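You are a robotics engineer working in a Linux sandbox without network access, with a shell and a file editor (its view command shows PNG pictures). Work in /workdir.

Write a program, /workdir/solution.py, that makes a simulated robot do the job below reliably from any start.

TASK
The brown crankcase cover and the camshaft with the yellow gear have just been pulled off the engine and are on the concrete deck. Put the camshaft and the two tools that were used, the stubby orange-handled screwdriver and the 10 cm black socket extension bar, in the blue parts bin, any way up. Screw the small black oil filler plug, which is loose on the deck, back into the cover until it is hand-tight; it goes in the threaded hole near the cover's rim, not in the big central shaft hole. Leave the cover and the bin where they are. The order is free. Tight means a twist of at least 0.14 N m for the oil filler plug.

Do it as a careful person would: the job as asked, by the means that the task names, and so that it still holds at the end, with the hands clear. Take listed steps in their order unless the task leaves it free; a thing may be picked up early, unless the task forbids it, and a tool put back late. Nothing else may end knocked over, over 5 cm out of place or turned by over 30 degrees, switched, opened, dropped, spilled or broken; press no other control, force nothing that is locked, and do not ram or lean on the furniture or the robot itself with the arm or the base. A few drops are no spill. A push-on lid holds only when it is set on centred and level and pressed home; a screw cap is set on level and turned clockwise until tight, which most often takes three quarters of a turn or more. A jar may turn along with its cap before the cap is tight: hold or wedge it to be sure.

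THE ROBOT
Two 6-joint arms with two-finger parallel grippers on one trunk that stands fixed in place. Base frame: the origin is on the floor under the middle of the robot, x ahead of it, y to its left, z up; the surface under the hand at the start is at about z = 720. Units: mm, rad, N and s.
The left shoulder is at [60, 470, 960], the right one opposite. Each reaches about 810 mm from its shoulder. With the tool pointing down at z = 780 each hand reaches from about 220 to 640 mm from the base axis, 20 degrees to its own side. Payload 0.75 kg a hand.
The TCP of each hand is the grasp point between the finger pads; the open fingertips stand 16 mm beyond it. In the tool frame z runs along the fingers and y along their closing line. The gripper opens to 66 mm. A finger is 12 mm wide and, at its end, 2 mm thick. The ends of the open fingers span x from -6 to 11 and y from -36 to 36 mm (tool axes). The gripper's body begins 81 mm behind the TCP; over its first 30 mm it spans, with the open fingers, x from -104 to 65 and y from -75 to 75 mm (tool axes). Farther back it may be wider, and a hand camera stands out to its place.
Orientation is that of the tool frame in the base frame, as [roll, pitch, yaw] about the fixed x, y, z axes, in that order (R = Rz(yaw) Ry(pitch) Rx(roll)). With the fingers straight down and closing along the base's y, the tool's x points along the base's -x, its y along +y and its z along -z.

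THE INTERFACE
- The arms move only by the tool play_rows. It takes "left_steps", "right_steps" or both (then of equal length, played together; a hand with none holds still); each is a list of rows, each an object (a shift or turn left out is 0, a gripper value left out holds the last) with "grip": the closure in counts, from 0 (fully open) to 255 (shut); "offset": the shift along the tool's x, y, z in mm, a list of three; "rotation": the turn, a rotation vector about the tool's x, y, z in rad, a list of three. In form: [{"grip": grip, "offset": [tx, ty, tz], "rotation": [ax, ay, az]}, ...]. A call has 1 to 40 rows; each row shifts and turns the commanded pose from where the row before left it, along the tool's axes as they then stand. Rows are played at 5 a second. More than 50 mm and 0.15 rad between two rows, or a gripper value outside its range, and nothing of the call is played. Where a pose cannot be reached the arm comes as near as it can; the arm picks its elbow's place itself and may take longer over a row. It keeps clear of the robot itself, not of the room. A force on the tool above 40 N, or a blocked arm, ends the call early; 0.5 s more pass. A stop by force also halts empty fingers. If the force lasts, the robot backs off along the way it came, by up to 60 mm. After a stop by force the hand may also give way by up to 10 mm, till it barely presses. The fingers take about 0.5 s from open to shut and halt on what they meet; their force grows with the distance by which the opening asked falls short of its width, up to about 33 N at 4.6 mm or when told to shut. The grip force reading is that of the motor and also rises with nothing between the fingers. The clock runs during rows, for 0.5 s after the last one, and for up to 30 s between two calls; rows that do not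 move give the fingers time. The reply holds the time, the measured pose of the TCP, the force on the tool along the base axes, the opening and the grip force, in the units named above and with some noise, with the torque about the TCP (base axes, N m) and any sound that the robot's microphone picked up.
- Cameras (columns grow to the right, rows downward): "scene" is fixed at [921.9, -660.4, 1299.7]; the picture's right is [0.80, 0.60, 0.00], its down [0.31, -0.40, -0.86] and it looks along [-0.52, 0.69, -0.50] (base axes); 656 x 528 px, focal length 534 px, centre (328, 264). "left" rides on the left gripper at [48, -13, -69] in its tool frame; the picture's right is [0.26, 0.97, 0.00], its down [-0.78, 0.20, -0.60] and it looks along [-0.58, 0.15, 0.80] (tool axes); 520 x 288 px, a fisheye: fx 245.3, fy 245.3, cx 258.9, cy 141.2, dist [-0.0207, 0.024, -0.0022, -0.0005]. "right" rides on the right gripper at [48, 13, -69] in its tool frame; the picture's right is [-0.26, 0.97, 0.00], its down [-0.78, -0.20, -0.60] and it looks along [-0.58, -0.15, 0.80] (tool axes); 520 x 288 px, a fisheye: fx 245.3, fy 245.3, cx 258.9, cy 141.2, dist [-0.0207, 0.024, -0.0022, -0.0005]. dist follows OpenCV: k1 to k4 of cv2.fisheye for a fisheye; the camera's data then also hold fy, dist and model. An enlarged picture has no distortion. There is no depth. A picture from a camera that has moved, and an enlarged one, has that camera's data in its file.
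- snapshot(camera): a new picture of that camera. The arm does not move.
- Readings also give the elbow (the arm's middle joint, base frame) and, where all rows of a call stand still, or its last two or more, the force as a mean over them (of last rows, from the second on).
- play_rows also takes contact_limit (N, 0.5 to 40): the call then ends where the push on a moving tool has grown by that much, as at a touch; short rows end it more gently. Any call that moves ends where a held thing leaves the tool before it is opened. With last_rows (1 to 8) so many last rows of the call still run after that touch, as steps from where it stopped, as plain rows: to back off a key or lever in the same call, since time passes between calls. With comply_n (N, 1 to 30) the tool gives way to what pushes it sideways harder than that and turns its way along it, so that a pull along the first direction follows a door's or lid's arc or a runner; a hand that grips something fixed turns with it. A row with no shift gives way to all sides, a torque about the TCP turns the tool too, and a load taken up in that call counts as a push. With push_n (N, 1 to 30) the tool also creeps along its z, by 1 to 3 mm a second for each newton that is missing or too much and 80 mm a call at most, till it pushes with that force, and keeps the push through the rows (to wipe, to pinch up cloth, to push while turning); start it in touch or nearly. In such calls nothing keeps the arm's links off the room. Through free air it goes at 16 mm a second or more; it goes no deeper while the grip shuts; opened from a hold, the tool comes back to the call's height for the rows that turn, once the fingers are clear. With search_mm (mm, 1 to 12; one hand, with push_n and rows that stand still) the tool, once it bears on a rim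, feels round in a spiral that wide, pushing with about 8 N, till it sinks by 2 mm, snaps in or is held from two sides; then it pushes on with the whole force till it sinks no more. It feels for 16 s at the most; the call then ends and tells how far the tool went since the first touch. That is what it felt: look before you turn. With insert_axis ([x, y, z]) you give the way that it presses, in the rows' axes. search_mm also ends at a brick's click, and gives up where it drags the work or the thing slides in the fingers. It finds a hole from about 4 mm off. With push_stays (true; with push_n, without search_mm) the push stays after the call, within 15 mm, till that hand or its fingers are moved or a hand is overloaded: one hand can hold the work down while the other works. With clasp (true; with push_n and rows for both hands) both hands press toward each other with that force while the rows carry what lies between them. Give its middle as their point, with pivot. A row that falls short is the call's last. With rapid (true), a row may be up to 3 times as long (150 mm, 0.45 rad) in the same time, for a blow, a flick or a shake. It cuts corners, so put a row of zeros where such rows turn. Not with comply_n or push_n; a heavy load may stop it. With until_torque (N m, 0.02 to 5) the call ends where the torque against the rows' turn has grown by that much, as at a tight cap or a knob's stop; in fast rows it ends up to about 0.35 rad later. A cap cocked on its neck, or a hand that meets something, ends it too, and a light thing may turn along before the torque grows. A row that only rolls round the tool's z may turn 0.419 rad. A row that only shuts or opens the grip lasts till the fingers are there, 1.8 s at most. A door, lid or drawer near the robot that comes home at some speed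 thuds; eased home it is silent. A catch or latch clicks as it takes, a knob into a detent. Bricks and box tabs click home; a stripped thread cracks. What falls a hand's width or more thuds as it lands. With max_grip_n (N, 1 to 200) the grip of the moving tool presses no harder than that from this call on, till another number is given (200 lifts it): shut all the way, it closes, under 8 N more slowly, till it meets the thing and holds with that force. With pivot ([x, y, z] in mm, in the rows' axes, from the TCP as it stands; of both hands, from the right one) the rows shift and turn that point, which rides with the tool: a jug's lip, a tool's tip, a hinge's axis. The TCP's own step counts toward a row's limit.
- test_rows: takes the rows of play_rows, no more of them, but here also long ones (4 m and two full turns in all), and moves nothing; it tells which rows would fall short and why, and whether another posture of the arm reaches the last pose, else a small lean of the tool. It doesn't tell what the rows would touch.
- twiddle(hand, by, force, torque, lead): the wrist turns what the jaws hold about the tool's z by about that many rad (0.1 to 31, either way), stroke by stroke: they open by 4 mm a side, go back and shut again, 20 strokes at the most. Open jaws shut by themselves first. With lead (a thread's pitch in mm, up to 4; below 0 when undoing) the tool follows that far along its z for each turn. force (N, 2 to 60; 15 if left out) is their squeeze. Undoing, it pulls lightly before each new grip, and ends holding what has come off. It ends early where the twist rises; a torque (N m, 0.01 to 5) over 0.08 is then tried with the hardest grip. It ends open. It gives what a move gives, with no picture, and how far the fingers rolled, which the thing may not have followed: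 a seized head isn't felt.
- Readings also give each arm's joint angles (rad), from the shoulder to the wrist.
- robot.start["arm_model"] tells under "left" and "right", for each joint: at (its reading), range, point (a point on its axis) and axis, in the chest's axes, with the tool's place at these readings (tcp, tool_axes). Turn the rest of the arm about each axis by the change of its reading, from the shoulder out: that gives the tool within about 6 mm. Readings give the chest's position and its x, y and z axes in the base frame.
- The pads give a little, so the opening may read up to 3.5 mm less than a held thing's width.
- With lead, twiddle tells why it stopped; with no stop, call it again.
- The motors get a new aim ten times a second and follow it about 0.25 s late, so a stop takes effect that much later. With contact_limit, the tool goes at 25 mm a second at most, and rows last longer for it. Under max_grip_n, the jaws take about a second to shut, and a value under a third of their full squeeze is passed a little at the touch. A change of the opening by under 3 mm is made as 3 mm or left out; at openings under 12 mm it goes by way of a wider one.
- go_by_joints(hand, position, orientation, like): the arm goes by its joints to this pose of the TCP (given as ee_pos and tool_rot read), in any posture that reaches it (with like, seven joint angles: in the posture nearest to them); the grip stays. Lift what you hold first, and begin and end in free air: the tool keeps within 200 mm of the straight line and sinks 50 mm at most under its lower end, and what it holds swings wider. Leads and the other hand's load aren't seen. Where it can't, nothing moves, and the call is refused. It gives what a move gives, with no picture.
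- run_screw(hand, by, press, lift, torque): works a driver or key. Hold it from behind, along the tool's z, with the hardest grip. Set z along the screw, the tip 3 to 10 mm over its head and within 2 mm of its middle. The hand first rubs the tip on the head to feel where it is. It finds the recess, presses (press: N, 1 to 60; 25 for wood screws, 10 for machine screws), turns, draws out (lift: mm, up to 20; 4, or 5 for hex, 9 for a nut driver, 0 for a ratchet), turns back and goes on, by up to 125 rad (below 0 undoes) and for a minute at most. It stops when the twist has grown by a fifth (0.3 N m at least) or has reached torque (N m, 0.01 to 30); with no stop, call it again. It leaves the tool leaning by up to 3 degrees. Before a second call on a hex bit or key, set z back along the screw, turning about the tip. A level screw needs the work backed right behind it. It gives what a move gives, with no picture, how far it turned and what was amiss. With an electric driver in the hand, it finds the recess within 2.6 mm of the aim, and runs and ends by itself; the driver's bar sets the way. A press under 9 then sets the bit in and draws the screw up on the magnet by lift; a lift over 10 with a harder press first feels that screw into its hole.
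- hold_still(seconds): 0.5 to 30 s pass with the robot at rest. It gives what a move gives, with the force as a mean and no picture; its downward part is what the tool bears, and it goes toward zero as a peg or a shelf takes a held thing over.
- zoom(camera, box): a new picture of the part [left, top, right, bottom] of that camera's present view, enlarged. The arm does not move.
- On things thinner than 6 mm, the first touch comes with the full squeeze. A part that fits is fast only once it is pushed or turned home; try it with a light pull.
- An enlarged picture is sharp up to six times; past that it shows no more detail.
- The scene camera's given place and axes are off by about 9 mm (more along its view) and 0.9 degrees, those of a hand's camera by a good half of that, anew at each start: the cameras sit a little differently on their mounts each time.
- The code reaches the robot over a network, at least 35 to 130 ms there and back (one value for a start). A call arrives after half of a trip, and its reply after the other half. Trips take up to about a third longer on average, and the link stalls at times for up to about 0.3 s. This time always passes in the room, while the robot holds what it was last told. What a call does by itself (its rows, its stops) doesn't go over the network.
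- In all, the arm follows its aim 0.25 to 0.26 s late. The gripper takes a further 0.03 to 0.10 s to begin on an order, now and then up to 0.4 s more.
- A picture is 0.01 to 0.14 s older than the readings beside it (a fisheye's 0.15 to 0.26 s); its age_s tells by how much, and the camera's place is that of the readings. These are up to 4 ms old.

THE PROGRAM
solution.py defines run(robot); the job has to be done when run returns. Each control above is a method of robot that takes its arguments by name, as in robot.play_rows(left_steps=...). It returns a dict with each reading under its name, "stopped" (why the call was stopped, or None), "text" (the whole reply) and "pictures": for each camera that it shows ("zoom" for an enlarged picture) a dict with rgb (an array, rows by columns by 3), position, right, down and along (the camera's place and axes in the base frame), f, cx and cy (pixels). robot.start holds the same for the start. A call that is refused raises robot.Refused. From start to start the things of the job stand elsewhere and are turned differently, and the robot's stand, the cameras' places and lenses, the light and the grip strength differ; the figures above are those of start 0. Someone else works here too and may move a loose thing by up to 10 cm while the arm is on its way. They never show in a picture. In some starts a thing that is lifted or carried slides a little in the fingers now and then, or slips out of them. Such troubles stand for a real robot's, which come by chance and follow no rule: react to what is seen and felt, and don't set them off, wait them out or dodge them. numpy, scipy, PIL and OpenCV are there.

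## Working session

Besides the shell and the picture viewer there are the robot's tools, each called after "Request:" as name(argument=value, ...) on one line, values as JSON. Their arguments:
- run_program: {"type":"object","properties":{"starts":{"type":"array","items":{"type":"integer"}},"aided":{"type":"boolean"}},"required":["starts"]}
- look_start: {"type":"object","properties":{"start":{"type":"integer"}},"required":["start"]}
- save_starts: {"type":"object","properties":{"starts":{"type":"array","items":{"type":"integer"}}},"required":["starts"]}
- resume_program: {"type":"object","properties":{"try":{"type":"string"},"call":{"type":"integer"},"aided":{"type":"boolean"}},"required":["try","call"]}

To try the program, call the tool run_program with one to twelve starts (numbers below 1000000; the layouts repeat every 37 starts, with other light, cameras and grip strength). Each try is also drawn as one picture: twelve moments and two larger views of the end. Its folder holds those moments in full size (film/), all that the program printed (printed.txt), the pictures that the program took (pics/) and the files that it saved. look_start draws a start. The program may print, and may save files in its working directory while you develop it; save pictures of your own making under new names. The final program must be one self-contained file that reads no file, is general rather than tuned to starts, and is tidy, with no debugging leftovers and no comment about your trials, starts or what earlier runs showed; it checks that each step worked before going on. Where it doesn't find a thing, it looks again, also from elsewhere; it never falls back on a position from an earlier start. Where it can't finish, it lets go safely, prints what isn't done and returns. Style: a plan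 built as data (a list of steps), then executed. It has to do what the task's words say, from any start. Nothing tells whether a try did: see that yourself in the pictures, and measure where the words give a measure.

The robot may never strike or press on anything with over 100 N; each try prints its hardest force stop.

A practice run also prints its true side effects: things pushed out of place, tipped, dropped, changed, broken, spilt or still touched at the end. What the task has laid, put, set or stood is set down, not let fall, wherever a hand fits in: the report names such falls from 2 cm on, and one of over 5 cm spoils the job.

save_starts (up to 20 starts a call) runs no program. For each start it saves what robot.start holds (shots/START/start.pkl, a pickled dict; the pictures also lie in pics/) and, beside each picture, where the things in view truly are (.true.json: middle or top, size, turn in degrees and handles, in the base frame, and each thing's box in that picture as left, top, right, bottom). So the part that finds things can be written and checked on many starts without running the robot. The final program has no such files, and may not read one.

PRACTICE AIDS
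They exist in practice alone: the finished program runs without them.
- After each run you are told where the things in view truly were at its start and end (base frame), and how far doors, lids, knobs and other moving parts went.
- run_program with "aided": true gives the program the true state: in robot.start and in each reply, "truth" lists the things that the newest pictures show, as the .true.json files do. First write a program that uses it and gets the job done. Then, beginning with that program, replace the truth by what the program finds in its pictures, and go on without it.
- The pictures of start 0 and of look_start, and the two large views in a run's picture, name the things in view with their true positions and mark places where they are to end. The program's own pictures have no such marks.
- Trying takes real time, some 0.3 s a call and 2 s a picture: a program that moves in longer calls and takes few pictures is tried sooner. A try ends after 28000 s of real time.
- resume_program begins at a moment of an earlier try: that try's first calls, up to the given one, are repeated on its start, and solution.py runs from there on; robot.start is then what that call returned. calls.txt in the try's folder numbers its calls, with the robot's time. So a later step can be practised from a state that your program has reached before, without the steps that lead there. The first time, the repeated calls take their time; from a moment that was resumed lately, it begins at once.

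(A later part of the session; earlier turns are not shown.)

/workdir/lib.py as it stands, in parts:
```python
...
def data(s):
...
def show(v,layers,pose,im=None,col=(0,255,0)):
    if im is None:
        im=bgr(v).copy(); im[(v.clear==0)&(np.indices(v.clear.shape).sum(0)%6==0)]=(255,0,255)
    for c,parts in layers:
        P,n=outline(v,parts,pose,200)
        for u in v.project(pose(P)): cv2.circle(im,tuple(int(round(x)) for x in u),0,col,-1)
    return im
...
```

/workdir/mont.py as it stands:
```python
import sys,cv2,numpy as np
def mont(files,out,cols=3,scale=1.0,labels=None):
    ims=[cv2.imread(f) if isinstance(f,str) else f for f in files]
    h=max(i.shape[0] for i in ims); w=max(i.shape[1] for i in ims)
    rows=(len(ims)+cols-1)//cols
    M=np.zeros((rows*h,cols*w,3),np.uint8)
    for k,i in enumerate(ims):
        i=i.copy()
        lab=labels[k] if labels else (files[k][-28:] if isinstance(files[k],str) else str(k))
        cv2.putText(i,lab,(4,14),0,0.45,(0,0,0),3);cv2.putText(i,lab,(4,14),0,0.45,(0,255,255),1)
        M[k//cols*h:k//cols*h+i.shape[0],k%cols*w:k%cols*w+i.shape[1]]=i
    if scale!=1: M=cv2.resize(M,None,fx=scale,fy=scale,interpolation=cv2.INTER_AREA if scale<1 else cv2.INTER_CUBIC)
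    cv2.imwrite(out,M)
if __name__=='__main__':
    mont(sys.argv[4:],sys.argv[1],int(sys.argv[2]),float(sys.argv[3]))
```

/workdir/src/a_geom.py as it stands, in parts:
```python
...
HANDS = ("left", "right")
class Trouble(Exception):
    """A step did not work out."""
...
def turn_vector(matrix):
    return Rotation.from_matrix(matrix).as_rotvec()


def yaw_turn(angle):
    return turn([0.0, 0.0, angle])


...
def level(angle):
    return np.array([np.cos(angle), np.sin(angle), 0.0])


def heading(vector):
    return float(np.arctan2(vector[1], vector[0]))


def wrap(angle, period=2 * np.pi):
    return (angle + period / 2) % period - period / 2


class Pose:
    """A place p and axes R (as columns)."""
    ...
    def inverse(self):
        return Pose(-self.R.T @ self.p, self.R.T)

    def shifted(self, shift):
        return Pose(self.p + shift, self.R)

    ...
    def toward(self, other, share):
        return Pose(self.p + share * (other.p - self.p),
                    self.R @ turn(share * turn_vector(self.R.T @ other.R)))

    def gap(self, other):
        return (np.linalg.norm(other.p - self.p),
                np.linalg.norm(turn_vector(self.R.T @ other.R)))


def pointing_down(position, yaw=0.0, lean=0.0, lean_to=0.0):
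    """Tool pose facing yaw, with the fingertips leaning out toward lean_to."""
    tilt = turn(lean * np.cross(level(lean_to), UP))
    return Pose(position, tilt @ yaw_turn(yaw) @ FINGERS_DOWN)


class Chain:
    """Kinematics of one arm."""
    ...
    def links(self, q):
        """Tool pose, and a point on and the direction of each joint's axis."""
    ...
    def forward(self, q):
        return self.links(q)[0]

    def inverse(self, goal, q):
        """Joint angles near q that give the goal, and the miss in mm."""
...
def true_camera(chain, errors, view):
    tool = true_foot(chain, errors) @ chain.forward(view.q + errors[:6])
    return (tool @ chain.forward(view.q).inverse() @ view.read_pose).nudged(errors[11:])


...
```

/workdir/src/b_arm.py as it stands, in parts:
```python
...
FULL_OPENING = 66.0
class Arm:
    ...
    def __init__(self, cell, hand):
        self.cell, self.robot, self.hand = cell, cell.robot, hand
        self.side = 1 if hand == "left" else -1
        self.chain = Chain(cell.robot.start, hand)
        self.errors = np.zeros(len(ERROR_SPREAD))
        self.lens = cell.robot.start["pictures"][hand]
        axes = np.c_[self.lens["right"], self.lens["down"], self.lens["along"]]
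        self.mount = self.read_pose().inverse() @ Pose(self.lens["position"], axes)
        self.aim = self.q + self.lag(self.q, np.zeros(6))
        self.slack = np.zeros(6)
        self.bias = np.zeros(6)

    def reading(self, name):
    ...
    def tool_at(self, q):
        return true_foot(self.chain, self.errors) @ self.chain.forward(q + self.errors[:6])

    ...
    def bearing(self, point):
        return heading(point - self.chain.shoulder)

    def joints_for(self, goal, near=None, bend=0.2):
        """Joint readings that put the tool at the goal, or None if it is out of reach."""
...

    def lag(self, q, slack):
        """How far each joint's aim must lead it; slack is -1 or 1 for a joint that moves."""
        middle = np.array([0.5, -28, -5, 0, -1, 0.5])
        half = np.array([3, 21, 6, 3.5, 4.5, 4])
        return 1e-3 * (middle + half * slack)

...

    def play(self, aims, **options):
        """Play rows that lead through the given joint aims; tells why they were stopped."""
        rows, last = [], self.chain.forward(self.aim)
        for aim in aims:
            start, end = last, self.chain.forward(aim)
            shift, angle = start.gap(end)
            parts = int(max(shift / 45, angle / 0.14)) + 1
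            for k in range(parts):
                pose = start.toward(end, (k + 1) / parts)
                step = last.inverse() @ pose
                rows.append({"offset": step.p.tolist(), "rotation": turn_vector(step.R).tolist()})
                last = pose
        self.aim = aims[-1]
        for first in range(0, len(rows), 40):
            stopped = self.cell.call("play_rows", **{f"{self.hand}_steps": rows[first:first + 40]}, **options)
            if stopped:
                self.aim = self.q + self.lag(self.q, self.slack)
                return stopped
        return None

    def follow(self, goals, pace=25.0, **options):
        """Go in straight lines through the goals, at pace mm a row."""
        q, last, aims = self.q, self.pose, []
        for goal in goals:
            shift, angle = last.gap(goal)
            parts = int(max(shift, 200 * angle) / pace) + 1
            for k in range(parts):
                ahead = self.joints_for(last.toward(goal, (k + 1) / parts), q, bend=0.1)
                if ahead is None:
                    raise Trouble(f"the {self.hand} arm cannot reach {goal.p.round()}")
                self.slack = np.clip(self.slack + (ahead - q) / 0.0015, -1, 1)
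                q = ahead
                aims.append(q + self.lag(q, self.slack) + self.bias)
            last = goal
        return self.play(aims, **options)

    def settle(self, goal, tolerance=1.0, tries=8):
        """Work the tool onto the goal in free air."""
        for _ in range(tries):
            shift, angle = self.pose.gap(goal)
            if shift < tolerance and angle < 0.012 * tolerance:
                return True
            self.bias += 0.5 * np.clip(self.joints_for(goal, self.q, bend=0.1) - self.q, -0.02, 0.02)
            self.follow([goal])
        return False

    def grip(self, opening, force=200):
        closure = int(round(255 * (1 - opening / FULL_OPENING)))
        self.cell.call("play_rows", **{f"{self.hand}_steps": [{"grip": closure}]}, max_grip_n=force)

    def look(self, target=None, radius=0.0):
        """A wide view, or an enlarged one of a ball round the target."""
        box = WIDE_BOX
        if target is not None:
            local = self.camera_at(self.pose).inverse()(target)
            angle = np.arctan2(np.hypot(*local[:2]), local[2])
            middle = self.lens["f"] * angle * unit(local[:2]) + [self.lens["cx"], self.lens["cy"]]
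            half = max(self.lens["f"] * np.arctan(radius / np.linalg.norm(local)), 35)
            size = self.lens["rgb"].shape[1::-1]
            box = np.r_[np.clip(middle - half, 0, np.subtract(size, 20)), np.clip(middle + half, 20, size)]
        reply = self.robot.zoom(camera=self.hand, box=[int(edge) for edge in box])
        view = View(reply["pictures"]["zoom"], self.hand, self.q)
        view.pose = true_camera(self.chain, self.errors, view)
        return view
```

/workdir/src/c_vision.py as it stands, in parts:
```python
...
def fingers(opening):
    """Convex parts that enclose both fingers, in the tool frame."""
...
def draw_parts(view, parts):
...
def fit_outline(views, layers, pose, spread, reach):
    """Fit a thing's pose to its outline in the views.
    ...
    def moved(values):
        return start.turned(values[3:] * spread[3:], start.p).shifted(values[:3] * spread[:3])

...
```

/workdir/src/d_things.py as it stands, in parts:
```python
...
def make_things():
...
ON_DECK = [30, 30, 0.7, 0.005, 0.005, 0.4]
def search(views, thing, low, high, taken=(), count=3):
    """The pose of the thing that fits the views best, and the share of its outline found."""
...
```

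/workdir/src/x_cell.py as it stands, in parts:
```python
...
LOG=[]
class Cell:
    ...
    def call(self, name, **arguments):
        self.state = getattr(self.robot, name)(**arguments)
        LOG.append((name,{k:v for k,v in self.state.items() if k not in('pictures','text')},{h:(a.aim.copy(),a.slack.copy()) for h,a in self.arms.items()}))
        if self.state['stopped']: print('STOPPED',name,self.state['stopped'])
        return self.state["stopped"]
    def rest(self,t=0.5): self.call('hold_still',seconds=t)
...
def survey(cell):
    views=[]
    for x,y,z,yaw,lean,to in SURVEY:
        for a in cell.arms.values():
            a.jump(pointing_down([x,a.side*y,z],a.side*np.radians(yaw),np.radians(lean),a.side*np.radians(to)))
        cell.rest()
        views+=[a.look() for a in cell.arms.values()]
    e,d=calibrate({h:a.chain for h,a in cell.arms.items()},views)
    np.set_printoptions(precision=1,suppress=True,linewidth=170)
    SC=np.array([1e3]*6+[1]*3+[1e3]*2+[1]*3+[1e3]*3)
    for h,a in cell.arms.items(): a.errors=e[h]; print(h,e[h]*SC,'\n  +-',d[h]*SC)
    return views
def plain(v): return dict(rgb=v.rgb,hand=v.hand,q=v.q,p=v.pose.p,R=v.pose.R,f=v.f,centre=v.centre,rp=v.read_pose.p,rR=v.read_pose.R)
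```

```bash
cd /workdir && cat > t4.py <<'E'
exec(open('lib.py').read())
D=data(sys.argv[1]); prev=None
for name,st,A in D['log'][27:95]:
    for h in HANDS:
        q=np.array(st[h+'_joint angles'])[Chain.JOINTS]; aim=A[h][0]
        if prev and np.abs(aim-prev[1][h][0]).max()>1e-6:
            pq=np.array(prev[0][h+'_joint angles'])[Chain.JOINTS]
            f=lambda x:' '.join('%5.0f'%(1e3*np.clip(v,-.999,.999)) for v in x)
            print(name[:4],h[0],'%.1f'%(st['time_s']-prev[0]['time_s']),'daim',f(aim-prev[1][h][0]),' dq',f(q-pq),' aim-q',f(aim-q),' q',q[1:3].round(1))
    prev=(st,A)
E
python3 t4.py 006_start12
```

```text
go_b l 1.7 daim   -42  -156   230  -113  -181   999  dq   -46  -161   224  -110  -174   999  aim-q     2   -24     1    -4    -5    11  q [-0.3  2. ]
go_b r 2.1 daim   398   560  -415  -158  -238   999  dq   393   541  -404  -154  -230   999  aim-q     2    -2   -18     0    -4     3  q [0.4 1.4]
play r 1.6 daim   100   135   137     7  -260   347  dq   100   135   128     6  -270   342  aim-q     2    -2    -9     1     5     8  q [0.6 1.5]
play r 1.0 daim    -4     3   -17    -6    14     2  dq     0     7    -7    -2    14     7  aim-q    -1    -6   -18    -3     6     3  q [0.6 1.5]
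play r 0.8 daim    -4   -25    -1    -1   -11   -10  dq    -2     0    -2    -4   -11    -2  aim-q    -3   -31   -18     0     6    -5  q [0.6 1.5]
play r 0.9 daim     1   -19    -0     8    13    -1  dq     0    -7     0     2    12     0  aim-q    -1   -43   -18     6     7    -6  q [0.6 1.5]
play r 1.0 daim     1    45    -0     1   -11    -1  dq     0     3    -2     9    -7   -11  aim-q    -0    -1   -17    -2     3     4  q [0.6 1.5]
play r 0.9 daim     1     1     6   -11    10    13  dq     2     2     0   -12     7    20  aim-q    -1    -2   -11    -1     6    -3  q [0.6 1.5]
play r 2.4 daim   -84    18   -75     7    52  -961  dq   -81    15   -64     5    51  -953  aim-q    -3    -1   -22     1     5   -11  q [0.6 1.4]
play r 0.9 daim    -0     1    -2    -2   -12    -5  dq    -3     4    -7     0    -2   -16  aim-q    -1    -4   -17    -2    -5     0  q [0.6 1.4]
play r 0.8 daim     6   -36    12    -2    -2    11  dq     5     0     0    -2    -4     5  aim-q     1   -40    -5    -2    -3     6  q [0.6 1.4]
play r 0.8 daim    -6    -8     3     4     1     0  dq    -3    -9     3     2    -1     4  aim-q    -2   -39    -5     0    -0     2  q [0.6 1.4]
play r 0.9 daim     1    45    -1    -2     5   -10  dq     0     7     2    -2     1    -6  aim-q    -1    -1    -8     0     4    -1  q [0.6 1.4]
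play r 0.8 daim     1    -7   -11     3     1     9  dq     1     2     0     2     0     9  aim-q    -0   -10   -19     1     5    -1  q [0.6 1.4]
play r 0.9 daim    -1   -36    -3    -2     1   -11  dq     0    -5    -4     0     0    -5  aim-q    -1   -42   -17    -1     6    -7  q [0.6 1.4]
play r 0.8 daim    -1    36     8    -2     1    -1  dq     0     0    -1    -2     6    -7  aim-q    -2    -5    -9    -1     2    -0  q [0.6 1.4]
play r 0.9 daim    -1     8     7     4   -12    11  dq     0     8     0     4    -7     7  aim-q    -3    -5    -2    -2    -3     3  q [0.6 1.4]
play r 2.5 daim   -80   -61    71    -7   -52  -960  dq   -79   -27    72    -9   -54  -951  aim-q    -4   -40    -5     0     1    -6  q [0.6 1.5]
play r 0.8 daim    -0    32     0    10    12    -1  dq     0     0     0     7     2    -4  aim-q    -4    -7    -4     3    11    -3  q [0.6 1.5]
play r 0.9 daim    -0    12     0    -4     2     5  dq     0     6     2     0     5     0  aim-q    -4    -1    -6    -1     8     2  q [0.6 1.5]
play r 0.8 daim    -0   -44    -7    -4    -6     5  dq    -3    -1     0    -4     3     5  aim-q    -1   -44   -14    -1    -1     2  q [0.6 1.5]
play r 0.9 daim     7    -1    -6     7    -7   -10  dq     3    -4    -5     4    -3    -3  aim-q     2   -42   -15     3    -5    -5  q [0.6 1.5]
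play r 0.8 daim    -1    18    14    -4    -1    -0  dq     0     0     0    -2    -5    -7  aim-q     2   -24    -1     1    -0     2  q [0.6 1.5]
play r 0.9 daim    -1    18     2     2    11    11  dq     0     0     3     0     5     9  aim-q     1    -6    -3     2     5     4  q [0.6 1.5]
play r 1.8 daim    -5  -174   324     1  -194   522  dq     0  -140   316     2  -185   523  aim-q    -5   -42     6     2    -8     4  q [0.4 1.8]
play r 0.9 daim    -1    -0     4    -4    -3    -9  dq    -3    -3     9     0    -9    -1  aim-q    -3   -39     1    -2    -2    -5  q [0.4 1.8]
play r 0.8 daim     2    40    -2    -4    10    -1  dq     0     3     1    -7     2    -6  aim-q    -1    -2    -2     1     6     0  q [0.4 1.8]
play r 0.8 daim     2    -3    -6    10     1    10  dq     0     2     0     7     3     4  aim-q     2    -7    -8     4     4     6  q [0.4 1.8]
play r 0.9 daim     2   -32    -6    -4    -8     0  dq     1     0    -3     3     0     3  aim-q     3   -39   -10    -3    -4     3  q [0.4 1.8]
play r 3.4 daim  -142   392  -614    -2   265   999  dq  -138   356  -609    -5   261   999  aim-q    -4    -3   -13    -0    -0     7  q [0.8 1.2]
play r 0.8 daim    -1   -44    -1     7   -11     1  dq     0     4    -9     4     0     7  aim-q    -4   -51    -5     3   -11     1  q [0.8 1.2]
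play r 0.8 daim    -1    -4    16    -4    -2   -11  dq    -2    -6     4     0    -4    -9  aim-q    -3   -49     7    -1   -10    -1  q [0.8 1.2]
play r 2.2 daim   -87   105  -134    -3    68  -959  dq   -89    69  -121     0    60  -957  aim-q    -1   -11    -8    -4    -0    -4  q [0.8 1.1]
play r 0.8 daim     8   -45     4    -1    -0     2  dq     4    -5    -2    -6     0    -3  aim-q     3   -51    -2     1    -0     2  q [0.8 1.1]
play r 2.2 daim   -93   -64   131     6   -68  -961  dq   -84   -67   126     4   -64  -946  aim-q    -6   -47     3     3    -5   -13  q [0.8 1.2]
play r 0.9 daim    -2    38    -1    -1    11    -5  dq    -2    -2     9     2     2   -12  aim-q    -6    -7    -7     0     4    -6  q [0.8 1.2]
play r 0.8 daim    -1     7   -15    -7     1     9  dq    -1     6    -7    -6     5     0  aim-q    -5    -6   -15    -1    -0     3  q [0.8 1.2]
play r 0.9 daim    -0   -19    -1     9   -11     2  dq    -2     1    -2     4    -9     1  aim-q    -4   -26   -15     4    -2     4  q [0.8 1.2]
play r 0.8 daim     3   -24    -0    -1    12     1  dq     0    -3     0     0     7     7  aim-q    -0   -48   -15     2     3    -2  q [0.8 1.2]
play r 1.9 daim     9  -206   398    -1  -189   530  dq     9  -208   379     0  -182   522  aim-q    -0   -45     7     2    -8     6  q [0.6 1.6]
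play r 0.8 daim    -4    44     4    -1    -2     1  dq    -2     0    11     0    -5     4  aim-q    -2    -2    -0     0    -5     3  q [0.6 1.6]
play r 2.3 daim     2  -220  -215     2   391     0  dq    -2  -187  -199     0   384    -2  aim-q     1   -37   -17     2     2     5  q [0.4 1.4]
go_b r 1.6 daim   -58  -670   647    -1    32   613  dq   -54  -679   625     2    33   611  aim-q    -2   -28     5    -1     0     8  q [-0.3  2. ]
play l 3.3 daim   354   588  -365    -2  -193  -999  dq   354   571  -344    -3  -195  -999  aim-q     3     5   -27    -2     1    -6  q [0.3 1.6]
play l 0.8 daim    -1     6    -8     6    12    -1  dq     0    10   -16     3     9    -9  aim-q     2     1   -19     1     4     2  q [0.3 1.6]
play l 0.9 daim    -1     1     1    -3    -9    11  dq     0     3    -2     0     0     7  aim-q     1    -1   -16    -2    -4     6  q [0.3 1.6]
play l 2.3 daim   165  -278   339     3   -93   999  dq   160  -249   321     4   -91   999  aim-q     6   -30     4    -1    -5    12  q [0.  1.9]
play l 0.9 daim     1    48     5    -6    -1     3  dq     6    19     7    -5    -2    14  aim-q     1    -1     2    -2    -3     1  q [0.1 2. ]
play l 0.8 daim    -8   -45     2     6     3   -12  dq    -4   -14     3     3     0    -5  aim-q    -3   -32     1     1    -1    -7  q [0. 2.]
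play l 0.9 daim     1    46     0    -2     3    -2  dq     0    18     0    -2     4    -7  aim-q    -2    -4     1     0    -2    -2  q [0.1 2. ]
play l 0.8 daim     1   -47     0     3    -6    10  dq     0   -16     2     2     0     3  aim-q    -1   -36    -1     2    -8     5  q [0. 2.]
play l 1.0 daim     1    45    -7    -2    -2     0  dq     0    10    -2    -2    -9     4  aim-q     0    -1    -6     1    -1     1  q [0.1 2. ]
play l 0.8 daim     1   -44     2     3    12   -10  dq     0   -10     0     2    12    -4  aim-q     1   -36    -4     3    -1    -5  q [0. 2.]
play l 0.8 daim     1    45     2    -2   -12     1  dq     0    10     0     2   -10    -5  aim-q     3    -1    -1    -2    -3     1  q [0.1 2. ]
play l 0.9 daim     1   -44     2    -6    11    10  dq     5   -12     0    -9     0    12  aim-q    -1   -33     1     1     8    -1  q [0. 2.]
play l 2.3 daim   164   278  -339     7    91   999  dq   157   249  -325    11    96   999  aim-q     6    -2   -15    -2     3    12  q [0.3 1.6]
play l 0.9 daim     1   -44    -2    -9    -3     3  dq     4    -5    -7    -7     2    14  aim-q     3   -40   -10    -5    -2     1  q [0.3 1.6]
```

```bash
cd /workdir && cat > t5.py <<'E'
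exec(open('lib.py').read())
import matplotlib; matplotlib.use('Agg'); import matplotlib.pyplot as plt
R=[]
for s in sys.argv[1:]:
  D=data(s); prev=None
  for name,st,A in D['log']:
    for h in HANDS:
        q=np.array(st[h+'_joint angles'])[Chain.JOINTS]; aim=A[h][0]
        if prev and np.abs(aim-prev[1][h][0]).max()>1e-6 and not st['stopped']:
            pq=np.array(prev[0][h+'_joint angles'])[Chain.JOINTS]
            P,pts,ax=D['arms'][h].chain.links(q)
            R.append(np.r_[q,q-pq,aim-q,np.linalg.norm((P.p-pts[1])[:2]),np.linalg.norm((pts[4]-pts[1])[:2]),np.linalg.norm((pts[4]-pts[2])[:2]),name[0]=='g',h=='left'])
    prev=(st,A)
R=np.array(R); fig,A=plt.subplots(2,3,figsize=(17,10))
for j,a in enumerate(A.ravel()):
    x=R[:,20] if j==2 else R[:,19]
    for sg,c in((1,'r'),(-1,'b')):
        big=sg*R[:,6+j]>0.03; sm=(sg*R[:,6+j]>0.0015)&~big
        a.plot(x[big&(R[:,21]==0)],1e3*R[big&(R[:,21]==0),12+j],c+'o',x[sm],1e3*R[sm,12+j],c+'+',x[big&(R[:,21]==1)],1e3*R[big&(R[:,21]==1),12+j],c+'x')
    z=np.abs(R[:,6+j])<=0.0015; a.plot(x[z],1e3*R[z,12+j],'k.'); a.grid(); a.set_title(j)
plt.tight_layout();plt.savefig('v/a.png',dpi=90)
E
python3 t5.py 006_start12 006_start2
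```

```text
Traceback (most recent call last):
  File "/workdir/t5.py", line 2, in <module>
    import matplotlib; matplotlib.use('Agg'); import matplotlib.pyplot as plt
    ^^^^^^^^^^^^^^^^^
ModuleNotFoundError: No module named 'matplotlib'
```

View /workdir/v/a.png

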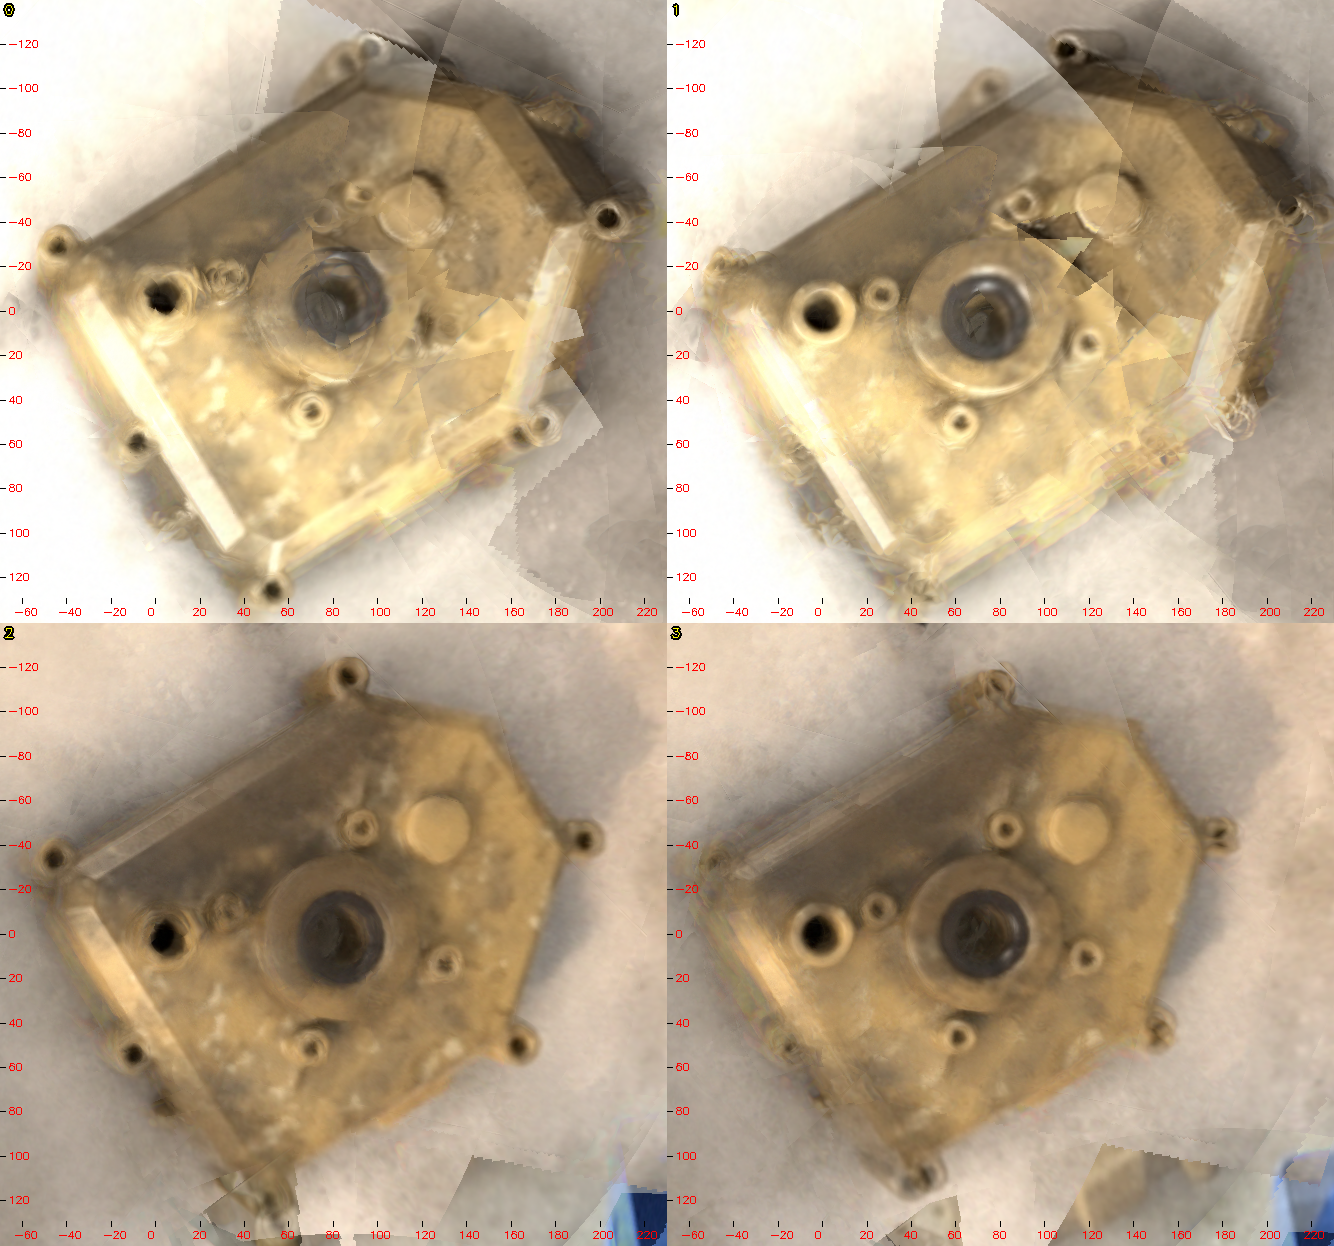

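```bash
cd /workdir && cat > t5.py <<'E'
exec(open('lib.py').read())
R=[];H=[]
for s in sys.argv[1:]:
  D=data(s); prev=None; moved={h:False for h in HANDS}
  for name,st,A in D['log']:
    for h in HANDS:
        q=np.array(st[h+'_joint angles'])[Chain.JOINTS]; aim=A[h][0]
        if prev: pq=np.array(prev[0][h+'_joint angles'])[Chain.JOINTS]
        if prev and np.abs(aim-prev[1][h][0]).max()>1e-6 and not st['stopped']:
            P,pts,ax=D['arms'][h].chain.links(q); moved[h]=True
            R.append(np.r_[q,q-pq,aim-q,np.linalg.norm((P.p-pts[1])[:2]),np.linalg.norm((pts[4]-pts[1])[:2]),np.linalg.norm((pts[4]-pts[2])[:2]),name[0]=='g',h=='left'])
        elif prev and moved[h]:
            H.append(np.r_[q-pq,prev[2][0]=='g']); moved[h]=False
    prev=(st,A,name)
R=np.array(R); H=np.array(H)
print((1e3*H[H[:,6]==0][:,:6]).round().astype(int).T); print((1e3*H[H[:,6]==1][:,:6]).round().astype(int).T)
for j in range(6):
    x=(R[:,20] if j==2 else R[:,19])-(250 if j==2 else 450)
    for sg in(1,-1):
        for nm,m in(('big',(sg*R[:,6+j]>0.03)&(R[:,21]==0)),('gobj',(sg*R[:,6+j]>0.03)&(R[:,21]==1)),('small',(sg*R[:,6+j]>0.0015)&(sg*R[:,6+j]<=0.03))):
            if m.sum()<4: continue
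            A=np.c_[np.ones(m.sum()),x[m]/100]; c=np.linalg.lstsq(A,1e3*R[m,12+j],rcond=None)[0]
            print(j,sg,nm,m.sum(),c,'sd %.1f'%np.std(A@c-1e3*R[m,12+j]))
E
python3 t5.py 006_start12 006_start2
```

```text
[[ 0 -1  0  2  0  0  0  0  0  0  0  0  0  0  0  0  0 -2  0  0 -1  0  0  0  0  0  0 -2  0  0  0  2  0  0  0  0  0  0]
 [ 2  0  2  0 -1 -1  0  2  0 -3  0  0  0  0  0  5  0  0  0 -3  2  0  0  0  0  2  0  0  3 -1  0  0  0 -2 -2  0 -2  0]
 [ 0  1  0 -2  2  0 -2  1 -1  2  0  0  0  0  0  0  1  2 -2  3 -2  0  0  0 -2  3  0  2 -4  0 -2 -3  2  0  0 -3  0  0]
 [ 0  0  0  0  0  0  0  0 -2  0  0  0  0 -2  0  0  0  0  0  0  0  0  0  0  0 -4  0  0  0  0  0  0  0  0  0  0  0  0]
 [ 2 -2  5  0 -2  1  4  0 -2  0 -1  0  0  0  0  0  0  0  0 -3  0  0  0  0  0 -3  0  0  0  0  2  0  0 -2  0  0  0  2]
 [ 0  0  0  2  0  0  0  0  4  0  0  0  0  0  0  0  0  0  0  0 -3  0  0  0  0  0  0  0  0  0  0  0 -4  0  0  0  1  0]]
[[ 0 -1 -2  2  2  3  0  2  0  2  2  0  0  0  1 -4 -4  0 -4 -3 -2 -2  0  0  0  2  1  0  0  0 -2  0  1  2 -3 -2 -2 -2]
 [-5 -1 -2  3  3  2  4  1  0  0 -3  0  0 -2 -2 -2 -1 -2 -3 -3 -2 -2  1  7  2  2  1  2 -2 -2  4  2 -2 -3  0 -2  0 -3]
 [ 7  3  2 -3 -3 -2 -5 -2 -2  4  5 -2 -1  3  3 -2 -1  0  4  5  4  4 -2 -7 -3 -2 -5 -1  3  2 -7 -2  4  3 -3  0  1  5]
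 [ 0  0 -2 -2 -3 -4  0  1  2 -7 -4  0  2  0 -1  4  2  0  0  2  0  0 -2 -2  0  2  0  3 -4 -2  0  0 -1  0  2  2  0  0]
 [-4  0 -1  2  2 -4 -2  2  1  3  0  0  0 -2 -1  4  2  0  0 -2 -2 -2  2  2  0 -5  6  2  0  0  7  2 -4 -1  3  2 -3  2]
 [ 0  0  2  0 -2  0 -2 -4  0  0  0  0  0 -2 -4  2  5  2  3  0  0  0 -2 -2  0 -3 -3 -2 -2 -1  3  0 -2 -2  0  2  2  2]]
0 1 big 18 [ 3.8 -0.2] sd 2.2
0 1 gobj 22 [ 3.1 -0.2] sd 1.3
0 1 small 53 [ 2.5 -0.1] sd 2.9
0 -1 big 15 [-2.2 -0.9] sd 1.8
0 -1 gobj 18 [-3.6  0.3] sd 2.4
0 -1 small 55 [-1.5 -0.5] sd 2.1
1 1 big 21 [-2.6 -3. ] sd 3.6
1 1 gobj 18 [-2.7 -4.1] sd 1.2
1 1 small 83 [-6.  -5.6] sd 9.1
1 -1 big 15 [-40.8  -7.8] sd 2.8
1 -1 gobj 19 [-38.9  -7.6] sd 1.7
1 -1 small 79 [-37.9  -5.8] sd 7.7
2 1 big 15 [  4.8 -16.1] sd 5.2
2 1 gobj 18 [-0.1  6.6] sd 2.5
2 1 small 58 [ 0.5 -6.3] sd 5.9
2 -1 big 23 [ -9.2 -17.2] sd 5.6
2 -1 gobj 22 [-19.6   7.8] sd 2.5
2 -1 small 64 [-11.2  -1.2] sd 5.5
3 1 gobj 18 [ 4.3 -1.5] sd 2.3
3 1 small 96 [1.6 0.3] sd 2.2
3 -1 gobj 20 [-3.7 -0.6] sd 2.7
3 -1 small 91 [-0.3  0. ] sd 2.1
4 1 big 17 [ 3.9 -0.5] sd 4.1
4 1 gobj 22 [6.7 1.2] sd 2.8
4 1 small 74 [2.5 0.8] sd 4.2
4 -1 big 18 [-4.4  1.4] sd 4.4
4 -1 gobj 18 [-7.1 -0.5] sd 2.9
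4 -1 small 73 [-2.7  0.6] sd 3.6
5 1 big 20 [ 8.  -0.1] sd 3.4
5 1 gobj 18 [ 4.8 -0.1] sd 3.1
5 1 small 86 [2.9 0.1] sd 3.1
5 -1 big 18 [-5.4 -1.6] sd 3.1
5 -1 gobj 22 [-5.  -1.2] sd 2.9
5 -1 small 76 [-0.6 -0.1] sd 3.2
```

```bash
cd /workdir && python3 - <<'E'
s=open('src/b_arm.py').read()
a=s.index('    def lag(self, q, slack):'); b=s.index('    def play(self')
s=s[:a]+'''    def band(self, q):
        """Middle and half width of the range in which a joint's aim leaves it at rest."""
        wrist = self.chain.links(q)[1][4]
        stretch = np.linalg.norm((wrist - self.chain.shoulder)[:2]) / 100 - 4.5
        middle = np.array([0.5, -21.5 - 5.6 * stretch, -6, 0, 0, 1])
        half = np.array([2.5, 18 + 2 * stretch, 6, 2, 3.5, 3])
        return 1e-3 * middle, 1e-3 * half

    def aim_for(self, q, slack):
        """The aim that holds the joints at q; slack is -1 or 1 for a joint that moves."""
        middle, half = self.band(q)
        return q + middle + half * slack

    def jump(self, goal):
        """Go by the joints, through free air."""
        q = self.joints_for(goal)
        if q is None:
            raise Trouble(f"the {self.hand} arm cannot reach {goal.p.round()}")
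        self.aim = self.aim_for(q, np.clip((q - self.q) / 0.02, -1, 1))
        pose = self.chain.forward(self.aim)
        self.cell.call("go_by_joints", hand=self.hand, position=pose.p.tolist(),
                       orientation=Rotation.from_matrix(pose.R).as_euler("xyz").tolist(),
                       like=np.insert(self.aim, 2, 0.0).tolist())

'''+s[b:]
s=s.replace('''        self.aim = self.q + self.lag(self.q, np.zeros(6))
        self.slack = np.zeros(6)
        self.bias = np.zeros(6)
''','''        self.aim = self.aim_for(self.q, 0)
''').replace("self.aim = self.q + self.lag(self.q, self.slack)","self.aim = self.aim_for(self.q, 0)")
a=s.index('    def follow(self'); b=s.index('    def grip(self')
s=s[:a]+'''    def follow(self, goals, pace=25.0, **options):
        """Go in straight lines through the goals, at pace mm a row."""
        q, last, aims = self.q, self.pose, []
        middle, half = self.band(q)
        slack = np.clip((self.aim - q - middle) / half, -1, 1)
        for goal in goals:
            shift, angle = last.gap(goal)
            parts = int(max(shift, 200 * angle) / pace) + 1
            for k in range(parts):
                ahead = self.joints_for(last.toward(goal, (k + 1) / parts), q, bend=0.1)
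                if ahead is None:
                    raise Trouble(f"the {self.hand} arm cannot reach {goal.p.round()}")
                slack, q = np.clip(slack + (ahead - q) / 0.0015, -1, 1), ahead
                aims.append(self.aim_for(q, slack))
            last = goal
        return self.play(aims, **options)

    def settle(self, goal, tolerance=1.0, tip=(0, 0, 0), tries=8):
        """Work a point of the tool onto its goal, moving as few joints as will do."""
        for _ in range(tries):
            pose, (_, points, axes) = self.pose, self.chain.links(self.q + self.errors[:6])
            weights = np.array([1, 1, 0.6, 70, 70, 40])
            error = weights * np.r_[goal(tip) - pose(tip), turn_vector(goal.R @ pose.R.T)]
            if np.linalg.norm(error) < tolerance:
                return True
            J = weights[:, None] * np.vstack([np.cross(axes, pose(tip) - points).T, axes.T])
            options = []
            for moving in itertools.product((0.0, 1.0), repeat=6):
                step = np.linalg.lstsq(J * moving, error, rcond=None)[0] * moving
                jitter = 0.0017 * np.linalg.norm(J * moving)
                options.append((np.hypot(np.linalg.norm(J @ step - error), jitter) + 20 * np.abs(step).max(), step))
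            step = min(options[1:], key=lambda option: option[0])[1]
            middle, half = self.band(self.q)
            way = np.sign(step)
            lead = np.maximum(way * (self.aim - self.q - middle), 0.8 * half)
            self.play([np.where(way == 0, self.aim, self.q + step + middle + way * lead)] * 2)
        return False

'''+s[b:]
s=s.replace('''        view.pose = true_camera(self.chain, self.errors, view)
        return view
''','''        view.pose = true_camera(self.chain, self.errors, view)
        own = draw_parts(view, [self.pose(part) for part in fingers(self.opening)])
        view.clear = 1 - cv2.dilate(own, np.ones((5, 5)))
        return view

    def mask_fingers(self, view):
        own = draw_parts(view, [self.tool_at(view.q)(part) for part in fingers(FULL_OPENING)])
        view.clear = 1 - cv2.dilate(own, np.ones((5, 5)))
''')
open('src/b_arm.py','w').write(s)
s=open('src/x_cell.py').read()
s=s.replace("(a.aim.copy(),a.slack.copy())","(a.aim.copy(),)").replace("    return views\n","    for v in views: cell.arms[v.hand].mask_fingers(v)\n    return views\n").replace("; print(h,e[h]*SC,'\\n  +-',d[h]*SC)","").replace("dict(rgb=v.rgb,","dict(clear=v.clear,rgb=v.rgb,")
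open('src/x_cell.py','w').write(s)
E
cat > src/x_exp2.py <<'E'
def st(a,tag):
    s=a.cell.state; h=a.hand
    print(tag,'tcp',a.pose.p.round(1),'yaw %.0f'%np.degrees(heading(a.pose.R[:,1])),'F',s[h+'_ft_force'],'M',s[h+'_moment'],'w',a.opening,s[h+'_grasp_force'],'#',len(LOG))
def reachable(a,p,yaw):
    for lean in range(0,60,5):
        g=pointing_down(p,yaw,np.radians(lean),a.bearing(p))
        if a.joints_for(g) is not None: return g
def closeups(a,c,rad,z):
    V=[]; b=a.bearing(c)
    for dy in (-60,0,60):
        yaw=b+np.radians(dy); a.follow([reachable(a,np.r_[(c-25*level(yaw))[:2],z],yaw)]); a.cell.rest(); V.append(a.look(c,rad))
    return V
def run(robot):
    cell=Cell(robot); views=survey(cell); L,R=cell.arms['left'],cell.arms['right']
    T=make_things(); taken=[]; out={'survey':[plain(v) for v in views],'errors':{h:a.errors for h,a in cell.arms.items()},'start':robot.start}
    for n,t in T.items():
        t.pose,sh=search(views,t,(120,-620),(900,680),taken); print(n,round(sh,2),t.centre); taken.append(t.pose(np.vstack(t.body)))
    cover,plug=T['cover'],T['plug']
    R.jump(pointing_down([450,-200,950]))
    V=closeups(R,cover.pose([0,0,55]),40,850); out['hole']=[plain(v) for v in V]
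    cover.pose,sh=fit_outline(V,cover.layers[1:2],cover.pose,[5,5,1,1e-4,1e-4,1e-4],3); print('hole',cover.pose.p,sh)
    V=closeups(R,plug.centre,40,830); out['plug']=[plain(v) for v in V]
    plug.pose,sh=fit_outline(V,plug.layers,plug.pose,ON_DECK,3); print('plug',plug.pose.p,sh)
    b=R.bearing(plug.pose.p); yaw=b+wrap(heading(plug.pose.R[:,0])-b,np.pi)
    g=reachable(R,plug.pose([0,0,36]),yaw); print('lean',np.degrees(np.arccos(-g.R[2,2])))
    R.grip(24); R.follow([g.shifted([0,0,50]),g.shifted([0,0,22])]); n=len(LOG); print(R.settle(g.shifted([0,0,22])),len(LOG)-n,R.pose.gap(g.shifted([0,0,22])))
    R.follow([g],pace=8); st(R,'down'); n=len(LOG); print(R.settle(g),len(LOG)-n,R.pose.gap(g)); st(R,'settled')
    R.grip(0); st(R,'grip'); held=R.pose.inverse()@plug.pose; print('held',held.p,held.R.round(2))
    R.follow([g.shifted([0,0,85])]); cell.rest(); v=R.look(R.pose(held(plug.middle)),35); out['held']=[plain(v)]
    p,sh=fit_outline([v],plug.layers,R.pose@held,[2,2,2,.05,.05,.05],3); held=R.pose.inverse()@p; print('held',held.p,held.R.round(3),sh)
    hole=cover.pose([0,0,56]); b=R.bearing(hole)
    want=Pose(hole,yaw_turn(heading(p.R[:,0])-heading(-R.pose.R[:,0])+b))@held.inverse()
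    R.follow([want.shifted([0,0,25]),want.shifted([0,0,6])],pace=15); n=len(LOG); print(R.settle(want.shifted([0,0,4]),0.7,held.p),len(LOG)-n,(R.pose@held).p-hole)
    out['log']=LOG; out['held_pose']=(held.p,held.R); out['hole_p']=hole; out['aim']=R.aim; out['cover']=(cover.pose.p,cover.pose.R)
    pickle.dump(out,open('data.pkl','wb')); st(R,'above'); robot.hold_still(seconds=0.7)
    for z in (1,-2,-5,-8,-12,-16):
        R.follow([want.shifted([0,0,z])],pace=3); st(R,'z%d'%z); print('    ',(R.pose@held).p-hole)
    R.look(hole+[0,0,10],35)
    for k in range(3):
        cell.call('twiddle',hand='right',by=6.3,force=30,lead=1.5,torque=0.2); print(cell.state['text'][:300].split('time_s')[0]); st(R,'tw'); R.look(hole+[0,0,10],35)
    print(cell.state['text'])
E
cat > b.sh <<'E'
#!/bin/bash
cd /workdir; cat src/a_geom.py src/b_arm.py src/c_vision.py src/d_things.py src/x_cell.py src/$1.py > solution.py; python3 -c "import ast;ast.parse(open('solution.py').read())"
E
chmod +x b.sh; ./b.sh x_exp2
```

```text
(no output)
```

Request:
run_program(starts=[2], aided=true)

```text
start 2: the program ran to its end; ended at 198 s after 99 calls; force stops 0; side effects: oil plug is still touched; picture: runs/007_start2/film.png
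truly, at the start (base frame, mm): camshaft middle [390.0, 205.0, 793.0], turned 170.0 degrees; parts bin top [573.0, 378.0, 724.0], turned 74.0 degrees; stubby screwdriver middle [348.0, 397.0, 734.0], turned -91.0 degrees; parts bin middle [573.0, 378.0, 782.0], turned 74.0 degrees; extension bar middle [272.0, 77.0, 729.0], turned 110.0 degrees; crankcase cover middle [469.0, -31.0, 748.0], turned 85.0 degrees; oil filler plug middle [550.0, -190.0, 738.0], turned 0.0 degrees
truly, at the end (base frame, mm): camshaft middle [390.0, 205.0, 793.0], turned 170.0 degrees; parts bin top [573.0, 378.0, 724.0], turned 74.0 degrees; stubby screwdriver middle [348.0, 397.0, 734.0], turned -91.0 degrees; parts bin middle [573.0, 378.0, 782.0], turned 74.0 degrees; extension bar middle [272.0, 77.0, 729.0], turned 110.0 degrees; crankcase cover middle [471.0, -36.0, 748.0], turned 85.0 degrees; oil filler plug middle [505.0, -117.0, 785.0], turned -136.0 degrees; cover bolt middle [761.0, -410.0, 916.0], turned 85.0 degrees; 10 mm tee wrench middle [804.0, -385.0, 729.0], turned -90.0 degrees; cover bolt middle [759.0, -434.0, 916.0], turned 93.0 degrees; cover bolt middle [760.0, -457.0, 916.0], turned 73.0 degrees
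w 24.1 0.0 # 46
True 2 (np.float64(0.7608610502820737), np.float64(0.007133272949883079))
settled tcp [ 549.1 -187.7  756.1] yaw 91 F [-3.4, -1.9, -7.3] M [0.29, -0.29, 0.06] w 24.1 0.0 # 48
grip tcp [ 548.8 -187.9  756.1] yaw 91 F [0.0, -0.1, -1.9] M [0.1, -0.33, 0.04] w 5.9 31.6 # 49
held [ 0.3  0.2 35.8] [[-1.  0.  0.]
 [ 0.  1. -0.]
 [-0. -0. -1.]]
held [ 0.3 -0.2 32.6] [[-1.  0. -0.]
 [ 0.  1. -0.]
 [ 0. -0. -1.]] 1.0
False 8 [-0.6 -0.4  7. ]
above tcp [ 499.6 -109.9  814.8] yaw 129 F [-6.3, -5.2, -6.8] M [0.34, -0.23, -0.03] w 5.9 31.6 # 60
z1 tcp [ 499.9 -110.3  810.6] yaw 129 F [4.0, 4.4, 4.5] M [-0.32, 0.27, 0.05] w 5.9 31.5 # 61
     [-0.3 -0.7  2.7]
z-2 tcp [ 500.3 -110.7  806.6] yaw 129 F [-18.0, -14.2, 1.8] M [-0.23, 0.17, -0.05] w 5.9 32.3 # 62
     [-0.1 -0.9 -1.2]
z-5 tcp [ 501.  -111.1  803.5] yaw 129 F [4.1, 1.8, 8.0] M [-0.29, 0.69, -0.01] w 5.9 31.6 # 63
     [ 0.8 -1.4 -4.3]
z-8 tcp [ 500.9 -111.2  802.7] yaw 129 F [-22.5, -20.6, 7.7] M [0.38, -0.06, 0.05] w 5.9 32.3 # 64
     [ 0.6 -1.5 -5.1]
z-12 tcp [ 500.9 -111.2  802.7] yaw 129 F [3.0, 1.0, 14.9] M [-0.33, 0.62, -0.02] w 5.9 31.6 # 65
     [ 0.6 -1.5 -5.1]
z-16 tcp [ 501.2 -110.9  802.7] yaw 129 F [3.2, -0.1, 18.4] M [-0.43, 0.74, 0.01] w 5.9 32.0 # 66
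     [ 0.9 -1.2 -5.1]
STOPPED twiddle the arm has no room for the strokes

tw tcp [ 502.1 -111.1  809. ] yaw -44 F [-13.6, -9.2, -0.6] M [0.21, -0.43, 0.04] w 5.9 32.2 # 67
STOPPED twiddle the arm has no room for the strokes

tw tcp [ 501.7 -114.7  806.4] yaw -45 F [-15.7, -10.3, 0.0] M [0.04, -0.46, 0.04] w 5.9 31.7 # 68
STOPPED twiddle the arm has no room for the strokes

tw tcp [ 502.4 -116.4  802.1] yaw -46 F [-16.9, -11.8, 0.6] M [0.15, -0.67, 0.04] w 5.9 32.2 # 69
time_s: 197.8
left_ee_pos: [349.5, 380.4, 1047.8]
left_tool_rot: [-2.986, 0.046, 1.926]
left_ft_force: [0.0, 0.0, 0.3]
left_moment: [0.02, 0.0, 0.02]
left_grip_width: 66.1
left_grasp_force: 0.0
left_joint angles: [0.22, -0.117, 0.0, 1.756, 0.122, 1.611, -1.002]
left_elbow: [82.9, 465.0, 1265.0]
right_ee_pos: [502.5, -115.2, 801.0]
right_tool_rot: [3.128, -0.033, 0.77]
right_ft_force: [-16.9, -11.8, 0.6]
right_moment: [0.15, -0.67, 0.04]
right_grip_width: 5.9
right_grasp_force: 32.2
right_joint angles: [0.679, 0.923, 0.0, 0.963, -0.012, 1.222, 3.054]
right_elbow: [273.9, -297.0, 1094.1]
chest position: [0.1, -0.1, 960.2]
chest axes: [[1.0, 0.0, -0.0001], [0.0, 1.0, 0.0], [0.0001, 0.0, 1.0]]
fingers rolled: 0.052
strokes: 3
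stopped: the arm has no room for the strokes
```

```bash
cd /workdir && cat runs/007_start2/printed.txt | head -14; ls runs/007_start2/pics | tail -8; cat > t6.py <<'E'
exec(open('lib.py').read())
D=data('007_start2'); T=make_things(); v=D['held'][0]; a=D['arms']['right']; tool=a.tool_at(v.q)
big=lambda im: cv2.resize(im,None,fx=1,fy=1)
ims=[show(v,T['plug'].layers,tool@Pose(*D['held_pose'])),show(v,T['plug'].layers,tool@Pose([.3,.2,35.8],D['held_pose'][1]))]
fs=sorted(glob.glob('runs/007_start2/pics/*zoom*.png'))[-4:]; print(fs)
mont(ims+[cv2.imread(f) for f in fs],'v/a.png',3)
E
python3 t6.py
```

```text
cover 0.88 [461.9 -42.2 748.5]
bin 0.78 [570.  379.6 781.6]
camshaft 0.82 [387.  206.2 793.5]
screwdriver 0.85 [345.  399.3 732.3]
bar 0.95 [265.5  79.9 726.6]
plug 0.98 [ 548.3 -187.5  737.7]
hole [ 501.5 -110.2  719.2] 0.9566929133858267
plug [ 548.5 -187.7  720.3] 0.9631147540983607
lean 0.0
True 3 (np.float64(0.619034067623848), np.float64(0.00440219819097523))
down tcp [ 548.6 -188.4  758.7] yaw 91 F [-7.0, -4.8, 5.4] M [-0.22, 0.32, -0.02] w 24.1 0.0 # 46
True 2 (np.float64(0.7608610502820737), np.float64(0.007133272949883079))
settled tcp [ 549.1 -187.7  756.1] yaw 91 F [-3.4, -1.9, -7.3] M [0.29, -0.29, 0.06] w 24.1 0.0 # 48
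grip tcp [ 548.8 -187.9  756.1] yaw 91 F [0.0, -0.1, -1.9] M [0.1, -0.33, 0.04] w 5.9 31.6 # 49
109_zoom.json
109_zoom.png
112_zoom.json
112_zoom.png
115_zoom.json
115_zoom.png
118_zoom.json
118_zoom.png
['runs/007_start2/pics/109_zoom.png', 'runs/007_start2/pics/112_zoom.png', 'runs/007_start2/pics/115_zoom.png', 'runs/007_start2/pics/118_zoom.png']
```

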